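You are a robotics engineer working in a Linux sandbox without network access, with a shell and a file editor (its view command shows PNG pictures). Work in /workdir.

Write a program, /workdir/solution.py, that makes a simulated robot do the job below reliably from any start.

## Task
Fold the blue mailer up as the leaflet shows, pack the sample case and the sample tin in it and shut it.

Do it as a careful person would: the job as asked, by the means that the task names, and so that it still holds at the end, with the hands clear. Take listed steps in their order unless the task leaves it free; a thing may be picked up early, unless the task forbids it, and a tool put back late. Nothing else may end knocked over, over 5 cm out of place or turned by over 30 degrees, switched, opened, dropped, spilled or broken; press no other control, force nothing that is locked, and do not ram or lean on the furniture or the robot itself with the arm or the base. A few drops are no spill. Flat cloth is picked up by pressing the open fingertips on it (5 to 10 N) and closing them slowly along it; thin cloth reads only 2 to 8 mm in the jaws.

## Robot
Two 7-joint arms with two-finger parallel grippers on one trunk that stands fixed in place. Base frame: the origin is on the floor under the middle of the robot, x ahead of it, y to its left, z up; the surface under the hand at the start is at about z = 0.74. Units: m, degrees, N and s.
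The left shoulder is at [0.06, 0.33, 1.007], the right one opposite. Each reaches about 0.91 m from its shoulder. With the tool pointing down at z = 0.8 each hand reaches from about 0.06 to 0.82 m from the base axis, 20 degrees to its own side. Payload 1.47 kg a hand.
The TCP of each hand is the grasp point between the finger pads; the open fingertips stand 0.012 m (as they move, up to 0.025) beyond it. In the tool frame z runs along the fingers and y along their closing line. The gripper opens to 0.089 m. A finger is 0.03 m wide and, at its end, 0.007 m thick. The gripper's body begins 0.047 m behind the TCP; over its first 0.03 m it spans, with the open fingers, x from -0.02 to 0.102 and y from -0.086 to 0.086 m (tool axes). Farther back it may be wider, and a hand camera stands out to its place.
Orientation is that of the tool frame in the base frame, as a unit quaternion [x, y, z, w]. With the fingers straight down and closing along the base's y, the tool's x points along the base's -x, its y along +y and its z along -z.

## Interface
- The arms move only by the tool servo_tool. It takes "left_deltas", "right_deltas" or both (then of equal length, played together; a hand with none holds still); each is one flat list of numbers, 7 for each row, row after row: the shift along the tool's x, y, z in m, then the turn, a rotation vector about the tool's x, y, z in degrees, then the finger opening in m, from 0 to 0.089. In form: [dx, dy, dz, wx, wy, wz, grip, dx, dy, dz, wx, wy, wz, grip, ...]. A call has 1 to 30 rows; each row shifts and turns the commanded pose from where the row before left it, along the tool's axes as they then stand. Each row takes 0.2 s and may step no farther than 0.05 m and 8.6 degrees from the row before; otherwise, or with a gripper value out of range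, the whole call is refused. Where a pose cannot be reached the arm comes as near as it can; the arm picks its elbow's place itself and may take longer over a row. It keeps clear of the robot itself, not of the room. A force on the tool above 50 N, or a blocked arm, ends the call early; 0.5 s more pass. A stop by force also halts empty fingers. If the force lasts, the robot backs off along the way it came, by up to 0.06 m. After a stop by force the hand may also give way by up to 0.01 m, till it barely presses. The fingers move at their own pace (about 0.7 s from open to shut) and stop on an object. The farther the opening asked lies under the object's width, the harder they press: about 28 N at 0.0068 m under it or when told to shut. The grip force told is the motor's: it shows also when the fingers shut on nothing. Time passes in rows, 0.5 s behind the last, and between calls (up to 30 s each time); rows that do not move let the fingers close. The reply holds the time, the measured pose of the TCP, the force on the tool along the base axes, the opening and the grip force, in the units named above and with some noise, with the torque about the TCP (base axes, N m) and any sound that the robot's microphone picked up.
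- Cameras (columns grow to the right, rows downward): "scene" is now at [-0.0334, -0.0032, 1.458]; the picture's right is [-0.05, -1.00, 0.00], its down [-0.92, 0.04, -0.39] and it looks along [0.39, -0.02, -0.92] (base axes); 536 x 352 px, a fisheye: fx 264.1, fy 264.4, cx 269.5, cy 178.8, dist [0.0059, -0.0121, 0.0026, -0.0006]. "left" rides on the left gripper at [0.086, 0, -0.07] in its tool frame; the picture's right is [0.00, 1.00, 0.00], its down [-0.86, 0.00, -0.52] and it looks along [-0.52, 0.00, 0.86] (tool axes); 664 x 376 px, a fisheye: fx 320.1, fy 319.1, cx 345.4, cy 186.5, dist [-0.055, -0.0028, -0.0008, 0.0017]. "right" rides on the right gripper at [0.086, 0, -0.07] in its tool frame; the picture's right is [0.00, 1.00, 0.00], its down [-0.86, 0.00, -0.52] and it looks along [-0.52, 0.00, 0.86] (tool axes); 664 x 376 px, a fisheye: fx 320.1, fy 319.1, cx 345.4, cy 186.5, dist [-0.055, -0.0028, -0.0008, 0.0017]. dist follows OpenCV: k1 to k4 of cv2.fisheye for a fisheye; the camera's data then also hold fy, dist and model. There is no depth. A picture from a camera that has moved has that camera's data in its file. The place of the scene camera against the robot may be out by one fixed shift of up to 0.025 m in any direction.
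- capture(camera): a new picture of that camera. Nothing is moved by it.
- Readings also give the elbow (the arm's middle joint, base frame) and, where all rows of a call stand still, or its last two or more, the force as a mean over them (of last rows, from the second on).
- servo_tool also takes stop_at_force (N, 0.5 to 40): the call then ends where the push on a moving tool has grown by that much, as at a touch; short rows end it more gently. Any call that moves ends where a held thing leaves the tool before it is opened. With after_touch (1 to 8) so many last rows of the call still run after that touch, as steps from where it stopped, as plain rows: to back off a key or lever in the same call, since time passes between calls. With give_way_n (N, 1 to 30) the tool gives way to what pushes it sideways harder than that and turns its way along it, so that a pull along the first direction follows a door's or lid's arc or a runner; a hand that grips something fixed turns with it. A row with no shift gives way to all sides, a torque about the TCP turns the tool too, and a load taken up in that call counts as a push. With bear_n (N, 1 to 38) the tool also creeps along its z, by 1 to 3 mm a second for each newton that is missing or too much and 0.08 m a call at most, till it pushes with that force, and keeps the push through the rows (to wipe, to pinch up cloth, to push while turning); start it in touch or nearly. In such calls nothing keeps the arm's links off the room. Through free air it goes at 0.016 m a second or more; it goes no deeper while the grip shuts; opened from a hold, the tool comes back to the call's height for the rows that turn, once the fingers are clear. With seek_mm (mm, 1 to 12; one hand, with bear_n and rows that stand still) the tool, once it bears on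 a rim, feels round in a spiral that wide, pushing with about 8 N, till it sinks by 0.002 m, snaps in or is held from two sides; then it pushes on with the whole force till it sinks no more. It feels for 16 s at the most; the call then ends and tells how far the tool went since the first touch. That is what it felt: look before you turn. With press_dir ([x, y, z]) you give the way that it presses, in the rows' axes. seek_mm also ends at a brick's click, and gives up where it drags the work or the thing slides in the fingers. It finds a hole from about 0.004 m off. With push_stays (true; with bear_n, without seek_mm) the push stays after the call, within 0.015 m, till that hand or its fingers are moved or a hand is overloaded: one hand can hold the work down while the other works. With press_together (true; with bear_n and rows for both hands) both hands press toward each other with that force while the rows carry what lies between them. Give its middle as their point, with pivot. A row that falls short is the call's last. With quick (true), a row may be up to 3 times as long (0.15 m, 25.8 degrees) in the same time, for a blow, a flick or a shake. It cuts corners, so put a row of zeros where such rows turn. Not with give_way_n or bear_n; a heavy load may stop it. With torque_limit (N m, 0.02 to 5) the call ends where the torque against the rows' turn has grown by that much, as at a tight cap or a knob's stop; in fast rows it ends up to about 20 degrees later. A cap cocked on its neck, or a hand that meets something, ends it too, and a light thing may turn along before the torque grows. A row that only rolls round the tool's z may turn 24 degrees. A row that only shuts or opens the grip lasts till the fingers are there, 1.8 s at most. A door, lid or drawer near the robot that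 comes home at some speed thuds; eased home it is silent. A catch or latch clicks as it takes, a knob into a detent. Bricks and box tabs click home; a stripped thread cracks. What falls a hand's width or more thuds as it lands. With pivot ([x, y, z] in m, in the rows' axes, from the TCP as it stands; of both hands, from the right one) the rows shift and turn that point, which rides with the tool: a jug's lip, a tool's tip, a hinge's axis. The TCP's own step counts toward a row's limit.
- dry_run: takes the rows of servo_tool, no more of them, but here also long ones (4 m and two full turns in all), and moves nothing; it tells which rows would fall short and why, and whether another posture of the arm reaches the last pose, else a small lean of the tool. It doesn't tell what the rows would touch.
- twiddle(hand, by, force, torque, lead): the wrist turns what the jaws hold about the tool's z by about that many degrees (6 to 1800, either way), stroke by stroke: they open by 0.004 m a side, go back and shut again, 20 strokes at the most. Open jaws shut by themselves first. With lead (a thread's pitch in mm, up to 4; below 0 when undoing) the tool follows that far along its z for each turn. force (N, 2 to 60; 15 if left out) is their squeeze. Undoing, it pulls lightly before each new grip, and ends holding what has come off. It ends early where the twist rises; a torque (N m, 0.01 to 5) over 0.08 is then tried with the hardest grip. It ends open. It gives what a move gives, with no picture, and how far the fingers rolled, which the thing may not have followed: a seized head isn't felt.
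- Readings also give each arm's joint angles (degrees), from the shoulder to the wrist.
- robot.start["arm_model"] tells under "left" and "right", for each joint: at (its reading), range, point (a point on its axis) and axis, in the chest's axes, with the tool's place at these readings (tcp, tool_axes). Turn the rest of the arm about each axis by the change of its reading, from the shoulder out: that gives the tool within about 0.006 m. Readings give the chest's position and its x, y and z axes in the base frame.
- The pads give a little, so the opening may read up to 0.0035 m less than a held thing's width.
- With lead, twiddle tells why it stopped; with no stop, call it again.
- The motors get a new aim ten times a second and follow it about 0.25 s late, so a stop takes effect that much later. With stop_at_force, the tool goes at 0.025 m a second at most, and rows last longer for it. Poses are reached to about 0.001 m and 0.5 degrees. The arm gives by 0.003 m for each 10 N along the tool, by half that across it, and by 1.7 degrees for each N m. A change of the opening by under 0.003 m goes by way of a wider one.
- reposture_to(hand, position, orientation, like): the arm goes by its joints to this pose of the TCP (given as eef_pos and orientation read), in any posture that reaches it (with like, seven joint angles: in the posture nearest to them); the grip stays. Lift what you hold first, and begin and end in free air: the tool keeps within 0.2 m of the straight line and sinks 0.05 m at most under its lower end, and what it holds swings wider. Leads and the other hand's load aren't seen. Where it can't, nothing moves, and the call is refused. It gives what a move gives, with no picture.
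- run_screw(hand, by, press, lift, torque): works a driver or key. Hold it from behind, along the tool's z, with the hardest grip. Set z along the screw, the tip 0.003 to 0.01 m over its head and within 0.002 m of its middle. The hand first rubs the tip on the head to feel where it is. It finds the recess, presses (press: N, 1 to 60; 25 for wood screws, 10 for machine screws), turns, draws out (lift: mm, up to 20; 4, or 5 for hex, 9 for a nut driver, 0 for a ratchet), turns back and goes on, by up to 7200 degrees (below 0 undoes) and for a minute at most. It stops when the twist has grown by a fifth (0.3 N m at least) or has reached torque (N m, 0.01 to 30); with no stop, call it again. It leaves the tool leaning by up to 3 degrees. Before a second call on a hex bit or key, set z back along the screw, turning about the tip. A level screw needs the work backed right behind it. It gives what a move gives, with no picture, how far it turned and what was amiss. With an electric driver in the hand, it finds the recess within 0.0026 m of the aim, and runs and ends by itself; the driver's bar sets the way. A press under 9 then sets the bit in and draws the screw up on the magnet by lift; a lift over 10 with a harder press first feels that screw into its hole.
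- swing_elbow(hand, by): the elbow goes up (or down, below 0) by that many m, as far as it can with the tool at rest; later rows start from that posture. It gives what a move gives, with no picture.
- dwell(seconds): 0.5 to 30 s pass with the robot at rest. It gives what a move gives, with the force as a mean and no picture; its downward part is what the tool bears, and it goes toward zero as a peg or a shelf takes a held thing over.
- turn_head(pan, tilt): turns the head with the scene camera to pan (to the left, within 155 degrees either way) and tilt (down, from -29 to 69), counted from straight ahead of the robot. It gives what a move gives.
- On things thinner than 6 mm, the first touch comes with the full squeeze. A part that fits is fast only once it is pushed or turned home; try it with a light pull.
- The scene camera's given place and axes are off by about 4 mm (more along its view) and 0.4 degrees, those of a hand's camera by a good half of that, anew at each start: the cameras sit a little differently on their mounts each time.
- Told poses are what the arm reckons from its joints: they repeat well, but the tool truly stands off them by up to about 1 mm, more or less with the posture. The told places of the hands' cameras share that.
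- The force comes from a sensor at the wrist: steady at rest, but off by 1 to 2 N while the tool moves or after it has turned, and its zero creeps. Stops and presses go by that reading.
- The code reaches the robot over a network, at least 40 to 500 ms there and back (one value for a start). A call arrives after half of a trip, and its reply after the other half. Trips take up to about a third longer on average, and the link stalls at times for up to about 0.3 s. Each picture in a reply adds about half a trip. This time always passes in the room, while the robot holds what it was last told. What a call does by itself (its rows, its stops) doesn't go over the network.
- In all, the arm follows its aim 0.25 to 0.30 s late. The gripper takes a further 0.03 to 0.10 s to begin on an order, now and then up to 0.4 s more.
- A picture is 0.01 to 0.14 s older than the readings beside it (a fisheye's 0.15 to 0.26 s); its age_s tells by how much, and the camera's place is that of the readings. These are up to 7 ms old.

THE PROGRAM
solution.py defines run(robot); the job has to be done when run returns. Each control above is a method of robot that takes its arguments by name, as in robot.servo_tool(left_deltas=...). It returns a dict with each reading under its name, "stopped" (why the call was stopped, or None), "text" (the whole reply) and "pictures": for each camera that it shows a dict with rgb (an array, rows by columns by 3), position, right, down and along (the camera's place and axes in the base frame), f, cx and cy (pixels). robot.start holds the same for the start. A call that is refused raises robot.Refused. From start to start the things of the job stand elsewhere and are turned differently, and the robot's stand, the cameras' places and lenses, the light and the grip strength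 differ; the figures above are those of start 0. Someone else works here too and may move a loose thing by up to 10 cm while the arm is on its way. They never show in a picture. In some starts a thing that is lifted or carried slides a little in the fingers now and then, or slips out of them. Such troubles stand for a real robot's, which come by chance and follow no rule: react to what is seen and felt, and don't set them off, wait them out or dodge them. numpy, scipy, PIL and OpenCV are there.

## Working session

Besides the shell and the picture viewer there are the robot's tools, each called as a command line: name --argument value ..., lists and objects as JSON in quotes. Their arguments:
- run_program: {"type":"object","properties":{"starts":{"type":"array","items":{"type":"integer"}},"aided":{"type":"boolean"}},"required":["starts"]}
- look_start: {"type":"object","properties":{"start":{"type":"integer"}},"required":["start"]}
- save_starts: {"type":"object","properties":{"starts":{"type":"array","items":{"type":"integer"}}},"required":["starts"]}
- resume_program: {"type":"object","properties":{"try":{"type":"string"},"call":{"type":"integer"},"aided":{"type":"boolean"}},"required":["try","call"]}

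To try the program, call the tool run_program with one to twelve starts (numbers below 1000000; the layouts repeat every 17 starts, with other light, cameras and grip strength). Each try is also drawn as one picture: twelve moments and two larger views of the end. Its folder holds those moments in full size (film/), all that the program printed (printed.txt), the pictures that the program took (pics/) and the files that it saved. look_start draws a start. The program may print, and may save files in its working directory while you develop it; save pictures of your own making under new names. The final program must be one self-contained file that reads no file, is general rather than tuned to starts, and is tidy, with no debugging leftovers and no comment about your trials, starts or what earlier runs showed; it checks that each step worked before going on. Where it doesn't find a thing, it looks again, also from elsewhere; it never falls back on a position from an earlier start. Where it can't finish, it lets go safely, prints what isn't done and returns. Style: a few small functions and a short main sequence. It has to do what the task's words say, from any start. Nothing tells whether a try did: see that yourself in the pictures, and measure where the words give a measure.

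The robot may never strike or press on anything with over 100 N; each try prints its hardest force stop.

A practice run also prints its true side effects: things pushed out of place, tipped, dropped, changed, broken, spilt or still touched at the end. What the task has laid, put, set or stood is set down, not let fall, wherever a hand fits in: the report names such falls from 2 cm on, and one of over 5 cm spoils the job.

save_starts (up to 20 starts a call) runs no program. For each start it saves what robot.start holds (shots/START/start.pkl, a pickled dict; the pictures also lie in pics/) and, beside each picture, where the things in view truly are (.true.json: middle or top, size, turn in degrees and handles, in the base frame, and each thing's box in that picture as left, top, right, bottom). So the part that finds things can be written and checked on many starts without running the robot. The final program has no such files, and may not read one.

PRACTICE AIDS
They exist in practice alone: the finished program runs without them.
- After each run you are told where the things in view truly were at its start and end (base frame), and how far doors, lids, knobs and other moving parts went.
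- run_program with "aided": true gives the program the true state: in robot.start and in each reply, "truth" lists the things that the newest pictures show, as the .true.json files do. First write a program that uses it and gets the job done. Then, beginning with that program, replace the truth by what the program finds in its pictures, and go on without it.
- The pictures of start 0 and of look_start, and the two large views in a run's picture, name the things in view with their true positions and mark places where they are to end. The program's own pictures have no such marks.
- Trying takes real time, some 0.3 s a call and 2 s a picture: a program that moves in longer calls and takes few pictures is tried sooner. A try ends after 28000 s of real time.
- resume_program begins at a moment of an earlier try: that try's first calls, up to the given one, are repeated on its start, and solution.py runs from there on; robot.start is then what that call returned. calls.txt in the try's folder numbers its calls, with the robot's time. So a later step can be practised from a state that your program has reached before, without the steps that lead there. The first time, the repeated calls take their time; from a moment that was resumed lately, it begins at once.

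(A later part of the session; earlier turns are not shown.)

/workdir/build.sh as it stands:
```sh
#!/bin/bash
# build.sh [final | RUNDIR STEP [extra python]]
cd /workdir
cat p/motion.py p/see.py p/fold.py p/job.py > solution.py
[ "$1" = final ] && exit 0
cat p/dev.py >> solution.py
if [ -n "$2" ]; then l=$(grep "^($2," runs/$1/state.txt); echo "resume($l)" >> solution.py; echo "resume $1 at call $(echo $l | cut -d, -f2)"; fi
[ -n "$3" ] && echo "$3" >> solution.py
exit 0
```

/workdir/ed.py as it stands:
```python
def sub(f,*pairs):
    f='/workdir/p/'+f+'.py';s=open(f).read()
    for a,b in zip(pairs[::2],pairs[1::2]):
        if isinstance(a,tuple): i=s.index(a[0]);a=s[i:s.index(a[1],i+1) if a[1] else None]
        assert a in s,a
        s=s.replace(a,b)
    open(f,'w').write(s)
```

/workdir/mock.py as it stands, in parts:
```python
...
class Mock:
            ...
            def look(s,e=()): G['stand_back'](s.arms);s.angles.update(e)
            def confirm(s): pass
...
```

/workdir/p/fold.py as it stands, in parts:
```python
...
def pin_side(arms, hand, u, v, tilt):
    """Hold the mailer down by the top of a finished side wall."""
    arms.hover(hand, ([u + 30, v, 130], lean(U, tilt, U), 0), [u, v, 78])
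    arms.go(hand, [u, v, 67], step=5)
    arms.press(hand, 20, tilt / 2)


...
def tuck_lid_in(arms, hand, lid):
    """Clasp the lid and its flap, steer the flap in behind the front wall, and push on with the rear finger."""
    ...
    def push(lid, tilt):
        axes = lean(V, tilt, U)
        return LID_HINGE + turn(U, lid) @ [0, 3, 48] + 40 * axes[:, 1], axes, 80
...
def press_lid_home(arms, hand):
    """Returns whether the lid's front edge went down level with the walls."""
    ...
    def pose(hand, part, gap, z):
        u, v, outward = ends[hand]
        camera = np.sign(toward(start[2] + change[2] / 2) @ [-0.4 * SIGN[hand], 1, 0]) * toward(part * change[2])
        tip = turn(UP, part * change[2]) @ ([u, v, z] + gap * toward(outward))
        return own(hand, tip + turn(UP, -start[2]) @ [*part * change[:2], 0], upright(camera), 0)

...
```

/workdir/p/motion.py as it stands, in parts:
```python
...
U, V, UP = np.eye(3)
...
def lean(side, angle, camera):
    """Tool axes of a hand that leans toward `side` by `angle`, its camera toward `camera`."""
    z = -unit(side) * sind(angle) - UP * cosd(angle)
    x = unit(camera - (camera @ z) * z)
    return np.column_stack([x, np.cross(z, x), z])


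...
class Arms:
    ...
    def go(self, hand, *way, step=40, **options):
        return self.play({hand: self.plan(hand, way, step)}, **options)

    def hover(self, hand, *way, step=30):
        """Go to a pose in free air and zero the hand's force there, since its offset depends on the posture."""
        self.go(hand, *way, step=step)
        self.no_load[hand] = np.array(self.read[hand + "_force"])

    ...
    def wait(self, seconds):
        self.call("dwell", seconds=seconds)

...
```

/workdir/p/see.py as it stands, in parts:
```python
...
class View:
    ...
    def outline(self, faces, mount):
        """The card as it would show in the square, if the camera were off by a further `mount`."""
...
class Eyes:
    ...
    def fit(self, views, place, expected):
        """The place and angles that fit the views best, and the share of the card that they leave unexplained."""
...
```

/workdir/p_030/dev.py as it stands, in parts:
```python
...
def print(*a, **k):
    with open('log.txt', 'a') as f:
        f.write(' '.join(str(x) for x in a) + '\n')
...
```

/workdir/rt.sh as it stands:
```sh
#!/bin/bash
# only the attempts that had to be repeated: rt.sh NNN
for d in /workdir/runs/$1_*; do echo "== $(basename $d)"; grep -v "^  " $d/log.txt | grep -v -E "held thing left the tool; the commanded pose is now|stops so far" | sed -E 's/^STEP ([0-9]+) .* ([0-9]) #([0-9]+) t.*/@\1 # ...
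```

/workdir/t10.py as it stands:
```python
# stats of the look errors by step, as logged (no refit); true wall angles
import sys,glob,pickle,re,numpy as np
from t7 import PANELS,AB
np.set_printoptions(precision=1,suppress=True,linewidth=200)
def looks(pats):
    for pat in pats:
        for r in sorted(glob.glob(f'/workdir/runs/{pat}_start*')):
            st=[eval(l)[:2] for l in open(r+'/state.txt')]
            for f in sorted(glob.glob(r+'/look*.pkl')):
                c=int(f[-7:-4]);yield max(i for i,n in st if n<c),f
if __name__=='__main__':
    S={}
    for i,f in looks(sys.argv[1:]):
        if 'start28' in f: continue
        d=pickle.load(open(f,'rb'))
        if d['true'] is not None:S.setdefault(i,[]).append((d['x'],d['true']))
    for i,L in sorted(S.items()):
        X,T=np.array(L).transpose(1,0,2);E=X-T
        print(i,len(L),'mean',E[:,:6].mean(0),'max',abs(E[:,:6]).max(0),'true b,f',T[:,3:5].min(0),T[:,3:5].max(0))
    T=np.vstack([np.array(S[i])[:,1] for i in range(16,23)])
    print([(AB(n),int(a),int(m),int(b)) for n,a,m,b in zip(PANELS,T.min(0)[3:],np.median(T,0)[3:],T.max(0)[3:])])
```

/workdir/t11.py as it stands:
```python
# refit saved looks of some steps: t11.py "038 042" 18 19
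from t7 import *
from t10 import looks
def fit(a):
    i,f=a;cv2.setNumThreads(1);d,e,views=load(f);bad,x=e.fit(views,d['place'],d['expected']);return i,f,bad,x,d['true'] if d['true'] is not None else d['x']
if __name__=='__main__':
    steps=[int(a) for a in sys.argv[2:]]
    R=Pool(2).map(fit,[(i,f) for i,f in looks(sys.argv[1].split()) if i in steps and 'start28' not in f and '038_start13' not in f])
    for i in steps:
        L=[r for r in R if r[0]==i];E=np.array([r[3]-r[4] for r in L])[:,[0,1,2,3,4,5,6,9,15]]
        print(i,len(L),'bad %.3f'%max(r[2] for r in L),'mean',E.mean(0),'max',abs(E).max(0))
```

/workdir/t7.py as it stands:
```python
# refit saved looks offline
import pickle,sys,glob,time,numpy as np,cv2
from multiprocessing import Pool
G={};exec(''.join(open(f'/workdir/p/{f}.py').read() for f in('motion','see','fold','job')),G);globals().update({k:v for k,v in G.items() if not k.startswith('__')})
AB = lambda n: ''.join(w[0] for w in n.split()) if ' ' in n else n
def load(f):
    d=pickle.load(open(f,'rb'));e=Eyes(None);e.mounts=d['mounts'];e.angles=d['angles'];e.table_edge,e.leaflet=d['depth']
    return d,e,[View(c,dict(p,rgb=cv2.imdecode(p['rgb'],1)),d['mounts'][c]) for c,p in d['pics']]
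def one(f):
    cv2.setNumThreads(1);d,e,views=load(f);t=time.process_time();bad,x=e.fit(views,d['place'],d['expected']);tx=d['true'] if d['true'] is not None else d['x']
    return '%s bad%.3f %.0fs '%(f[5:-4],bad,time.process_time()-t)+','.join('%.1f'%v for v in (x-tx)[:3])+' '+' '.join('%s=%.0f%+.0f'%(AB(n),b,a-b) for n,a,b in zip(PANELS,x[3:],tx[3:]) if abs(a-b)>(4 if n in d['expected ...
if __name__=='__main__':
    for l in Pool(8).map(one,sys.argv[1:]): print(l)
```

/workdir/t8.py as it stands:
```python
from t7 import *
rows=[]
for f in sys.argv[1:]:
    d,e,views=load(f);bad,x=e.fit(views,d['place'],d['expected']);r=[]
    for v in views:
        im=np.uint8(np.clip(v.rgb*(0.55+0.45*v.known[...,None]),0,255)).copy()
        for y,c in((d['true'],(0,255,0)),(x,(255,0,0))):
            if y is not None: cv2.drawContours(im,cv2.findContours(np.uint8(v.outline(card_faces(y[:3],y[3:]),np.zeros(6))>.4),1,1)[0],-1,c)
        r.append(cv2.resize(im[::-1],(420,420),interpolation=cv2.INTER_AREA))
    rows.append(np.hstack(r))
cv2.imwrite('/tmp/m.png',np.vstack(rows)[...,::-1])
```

resume_program --try "047_start39" --call 515 --aided true

```text
start 39: the program ran to its end; ended at 1236 s after 29 calls; force stops 0; side effects: none; picture: runs/055_start39/film.png
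truly, at the start (base frame, m): blue mailer middle [0.574, -0.057, 0.741], turned -73.0 degrees; sample case middle [0.767, -0.424, 0.749], turned -123.0 degrees; blue mailer inside top [0.578, -0.056, 0.743], turned -73.0 degrees; sample tin middle [0.767, 0.364, 0.749], turned -154.0 degrees
truly, at the end (base frame, m): blue mailer right wall top middle [0.504, -0.102, 0.804], turned to 91.7 degrees (shut 90.0, open 0.0); blue mailer left wall top middle [0.505, 0.079, 0.804], turned to 92.8 degrees (shut 90.0, open 0.0); blue mailer right outer wall middle [0.504, -0.105, 0.773], turned to 89.6 degrees (shut 90.0, open 0.0); blue mailer left outer wall middle [0.505, 0.082, 0.773], turned to 89.6 degrees (shut 90.0, open 0.0); blue mailer right lid wing middle [0.505, -0.091, 0.779], turned to 94.9 degrees (shut 90.0, open 0.0); blue mailer right inner wall middle [0.504, -0.098, 0.773], turned to 87.6 degrees (shut 90.0, open 0.0); blue mailer left lid wing middle [0.506, 0.069, 0.779], turned to 94.9 degrees (shut 90.0, open 0.0); blue mailer left inner wall middle [0.505, 0.075, 0.773], turned to 86.6 degrees (shut 90.0, open 0.0); blue mailer lid middle [0.505, -0.011, 0.802], turned to 91.4 degrees (shut 90.0, open 0.0); blue mailer back wall middle [0.558, -0.012, 0.773], turned to 91.1 degrees (shut 90.0, open 0.0); blue mailer front wall middle [0.45, -0.011, 0.773], turned to 89.2 degrees (shut 90.0, open 0.0)
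truly, parts that move: blue mailer left lid wing turns from 90 (shut) to 0 (open) degrees: 94.9 at the start, 94.9 to 94.9 on the way, 94.9 at the end; blue mailer right lid wing turns from 90 (shut) to 0 (open) degrees: 95 at the start, 94.9 to 95 on the way, 94.9 at the end; blue mailer left wall top turns from 90 (shut) to 0 (open) degrees: 92.9 at the start, 92.8 to 92.9 on the way, 92.8 at the end; blue mailer right wall top turns from 90 (shut) to 0 (open) degrees: 91.8 at the start, 91.7 to 91.8 on the way, 91.7 at the end; blue mailer left outer wall turns from 90 (shut) to 0 (open) degrees: 89.6 at the start, 89.6 to 90.4 on the way, 89.6 at the end; blue mailer right outer wall turns from 90 (shut) to 0 (open) degrees: 89.6 at the start, 89.6 to 89.6 on the way, 89.6 at the end; blue mailer tuck flap turns from 90 (shut) to 0 (open) degrees: 63.9 at the start, 63.9 to 124 on the way, 88.2 at the end; blue mailer lid turns from 90 (shut) to 0 (open) degrees: 38.4 at the start, 38.3 to 91.4 on the way, 91.4 at the end
The mailer is folded, packed and shut.
```

```bash
cd /workdir; sed -n '/tuck_lid/,$p' runs/055_start39/log.txt | sed -E 's/ L [^R]* R / R /'
```

```text
  tuck_lid_in:775 #526 t1186 R 1,-19,153 F-2,8,5 g55 | -1,-7,-1 
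  tuck_lid_in:777 #527 t1192 R 1,-24,81 F-4,12,8 g45 | 0,-6,-0 lid=66 tuck=124 
  tuck_lid_in:777 #528 t1195 R 0,-30,79 F-1,10,10 g81 | 1,-6,-0 lid=77 tuck=101 
  tuck_lid_in:778 #529 t1197 R 1,-34,105 F-2,8,4 g80 | 1,-6,-0 
  hover:236 #530 t1198 R 1,-35,111 F-2,8,4 g0 | 1,-6,-0 
  press_lid_home:784 #531 t1202 R 1,-35,69 F0,-0,2 g0 | 1,-6,-0 lid=88 tuck=91 
  press:264 #532 t1203 R 1,-35,66 F0,0,2 g0 | 1,-6,-0 lid=91 tuck=89 
  press:264 #533 t1204 R 1,-35,65 F1,-0,4 g0 | 1,-6,-0 
  press:264 #534 t1205 R 1,-35,64 F2,-2,8 g0 | 1,-6,-0 
  press:264 #535 t1206 R 1,-35,64 F0,-1,10 g0 | 1,-6,-0 
  press:264 #536 t1208 R 1,-35,64 F1,-2,11 g0 | 1,-6,-0 
  press_lid_home:786 #537 t1224 R 1,-35,64 F1,-1,11 g0 | 1,-6,-0 
  press_lid_home:788 #538 t1226 R 1,-34,87 F-0,-0,-0 g0 | 1,-6,-0 
  stand_back:594 #539 t1231 |  
  elbow_up:288 #540 t1232 |  
  capture:495 #542 t1234 | 1,-8,1 ri=88 
  capture:495 #543 t1234 | 1,-8,1 li=87 
LOOK #544 13,501,0 bad0.000 1s lid=92 tuck=90
```

```bash
cd /workdir; cat > e_.py <<'E'
from ed import sub
sub('fold',
'''push(85, 12), push(92, 12), step=3)
    arms.go(hand, arms.pose(hand)[0] + 30 * UP, step=10)
''','''push(85, 12), push(95, 12), step=3)
    arms.wait(12)
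    arms.go(hand, arms.pose(hand)[0] + 24 * UP, step=3)
''',
'''    arms.hover(hand, ([0, -35, 110], lean(U, 10, U), 0))
''','''    arms.hover(hand, ([0, -35, 160], lean(U, 10, U), 0), [0, -35, 110])
''','''    arms.wait(15)
    level''','''    arms.wait(10)
    level''')
sub('job',
('def shut(','SIDES ='),
'''def tuck_in(arms, eyes, attempt):
    if eyes.angles["lid"] < 70:
        pin_side(arms, "left", 104, 0, 23)
        eyes.confirm()
        tuck_lid_in(arms, "right", eyes.angles["lid"])
        eyes.look({"lid": 90, "tuck": 90})
    return eyes.angles["lid"] >= 70


def shut(arms, eyes, attempt):
    level = press_lid_home(arms, "right")
    eyes.look({"lid": 92})
    return level and eyes.angles["lid"] > 80


''','''("shut the lid", shut)''','''("tuck the flap in", tuck_in),
         ("press the lid shut", shut)''')
E
python3 e_.py; sed -i 's/k!="@22"/k!="@23"/' rt.sh; ./build.sh; python3 mock.py 5 2>&1 | tail -3; for i in 537 562 583; do python3 t7.py $(ls runs/047_start39/look*.pkl | awk -v i=$i -F'look' '$2+0>=i' | head -1); done; python3 t8.py runs/054_start39/look539.pkl runs/047_start39/look583.pkl
```

```text
MOCK call 89 fold_ear:1013 fold_flap_in:678 short 0 hands 137 table 10 ('left', [15, 31, -17, 133, 86, 77, -162])
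The mailer is folded, packed and shut.
mock ok 5 249 calls 809 s
047_start39/look537 bad0.000 1s 0.0,0.0,0.0 
047_start39/look562 bad0.000 1s 0.0,0.0,0.0 
047_start39/look583 bad0.003 1s 0.0,0.0,0.0 
```

View /tmp/m.png

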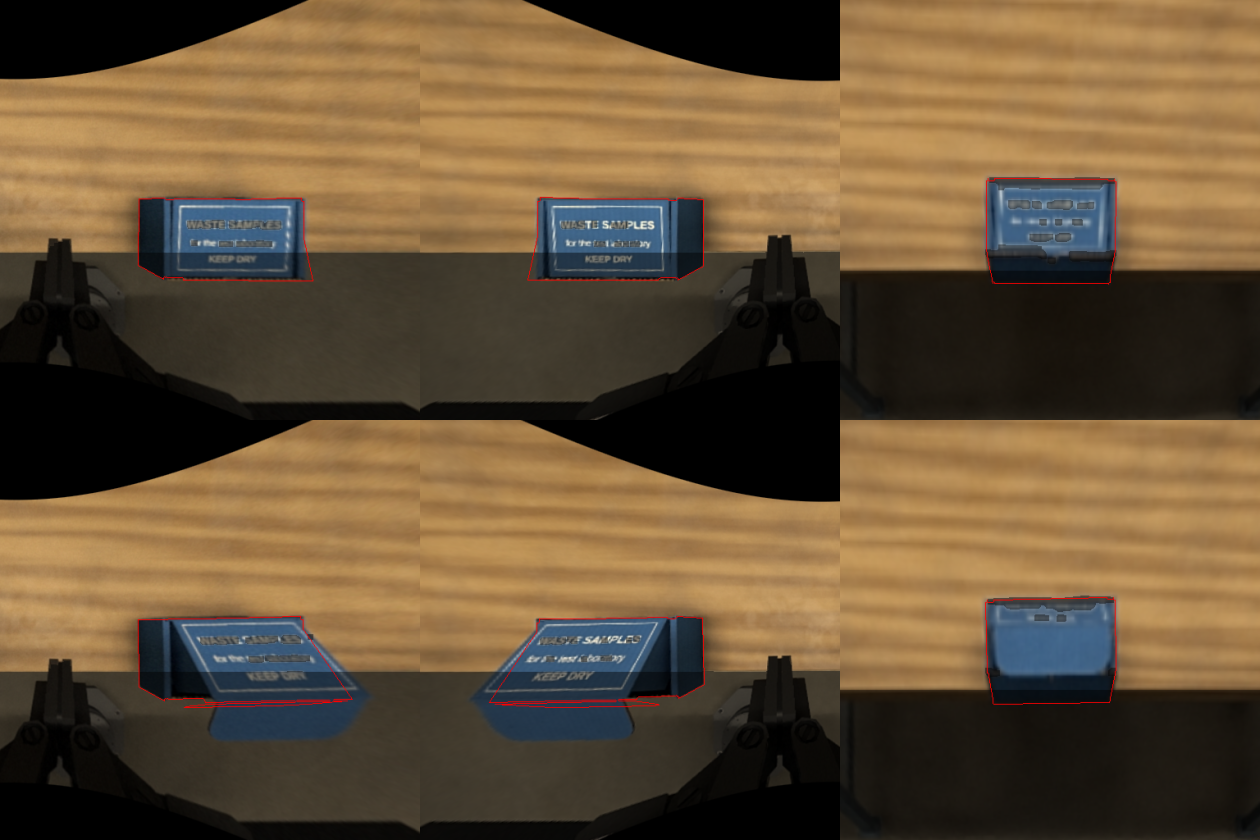

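```bash
cd /workdir; grep LOOK runs/047_start39/log.txt | awk '{printf "%s ",$3}'; echo; cp p/see.py /tmp/see_old.py; cat > t14.py <<'E'
from t11 import *
R=Pool(2).map(fit,[(i,f) for i,f in looks(['042','047']) if (i in (5,6,21) or ('start39' in f and i>15)) and '042_start28' not in f])
for nm,sel in (('5',lambda r:r[0]==5),('6',lambda r:r[0]==6),('21',lambda r:r[0]==21),('39',lambda r:'start39' in r[1] and 15<r[0]<22)):
    L=[r for r in R if sel(r)];E=np.array([r[3]-r[4] for r in L])[:,[0,1,2,3,4,5,6]]
    print(nm,len(L),'bad %.3f'%max(r[2] for r in L),'mean',E.mean(0),'max',abs(E).max(0))
print([r[3][[1,5,6]] for r in R if r[0]==22],fit((0,'runs/054_start39/look539.pkl'))[3][[1,5,6]])
E
python3 t14.py; cat > e_.py <<'E'
from ed import sub
sub('see',
('        telling = np.uint8','    def outline('),
'''        self.floor = (tint < -0.07) & (42 < red) & (red < 130)
        self.known = closed(self.wood | (self.blue == 1))

    def keep_between(self, near, far):
        """Trust only what is seen against this stretch of the table, or against the floor just in front of it."""
        v = self.corner[1] + self.pixel * np.arange(len(self.known))
        on_table = v + (v - self.position[1]) * self.z / (self.position[2] - self.z)
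        self.known[on_table < near] = closed(self.floor | self.wood | (self.blue == 1))[on_table < near]
        self.known[(on_table < near - 100) | (on_table > far)] = 0

''',
'''def mount_turn(mount):''','''def closed(mask):
    return np.float32(cv2.morphologyEx(np.uint8(mask), cv2.MORPH_CLOSE, np.ones((7, 7))))


def mount_turn(mount):''')
E
python3 e_.py; python3 t14.py
```

```text
58,573,17 2,551,1 3,550,1 2,548,1 1,548,1 -0,547,1 -1,544,-0 2,538,-1 3,531,-1 5,525,-1 4,524,-1 3,522,-0 4,518,-2 7,506,-2 4,506,-3 3,504,-2 9,504,-2 9,504,-2 9,503,-2 11,501,-1 14,500,-1 17,498,0 18,500,1 19,516,11 
5 19 bad 0.000 mean [ 0.4 -0.3 -0.1 -1.3  1.1  1.2  0.3] max [1.9 2.4 0.5 2.  3.8 2.7 1.1]
6 19 bad 0.000 mean [ 0.5 -0.3 -0.1 -2.1 -0.1  1.3  0.3] max [2.5 2.5 0.6 2.9 0.6 2.5 0.9]
21 16 bad 0.006 mean [ 0.6 -0.6  0.  -1.2 -0.9  2.3 -5.5] max [ 1.8  3.4  0.6  1.2  1.   2.8 13.1]
39 7 bad 0.001 mean [ 1.4 -2.9  0.3 -0.9 -1.4  1.1 -0.8] max [2.3 3.9 0.6 1.2 2.3 2.  3.9]
[array([500.4,  55.7,  91. ]), array([498.3,  55.2,  91. ]), array([500.2,  62.7,  91. ]), array([515.9,  54.6,  91. ])] [501.2  80.8  91. ]
5 19 bad 0.000 mean [ 0.4 -0.9 -0.  -1.8  3.2  1.7  0.4] max [1.8 3.1 0.4 2.5 4.7 2.7 1.2]
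6 19 bad 0.000 mean [ 0.5 -0.2 -0.1 -2.  -0.3  1.2  0.4] max [2.4 2.3 0.6 2.7 0.9 2.3 1.3]
21 16 bad 0.002 mean [ 0.7 -0.5 -0.  -1.2 -0.9  2.3 -4. ] max [1.9 3.1 0.5 1.2 1.  2.8 5.4]
39 7 bad 0.001 mean [ 1.6 -1.4  0.2 -0.9 -1.4  2.1 -1.8] max [2.4 3.1 0.4 1.2 2.3 2.5 3.4]
[array([500.3,  54.2,  52.5]), array([499. ,  54.3,  53.7]), array([500.7,  54.2,  53. ]), array([516.6,  54.6,  50.9])] [501.6  84.7  91. ]
```

```bash
cd /workdir && ./build.sh && wc -l solution.py p/*.py
```

```text
  1237 solution.py
    76 p/dev.py
   360 p/fold.py
   223 p/job.py
   290 p/motion.py
   288 p/see.py
  2474 total
```

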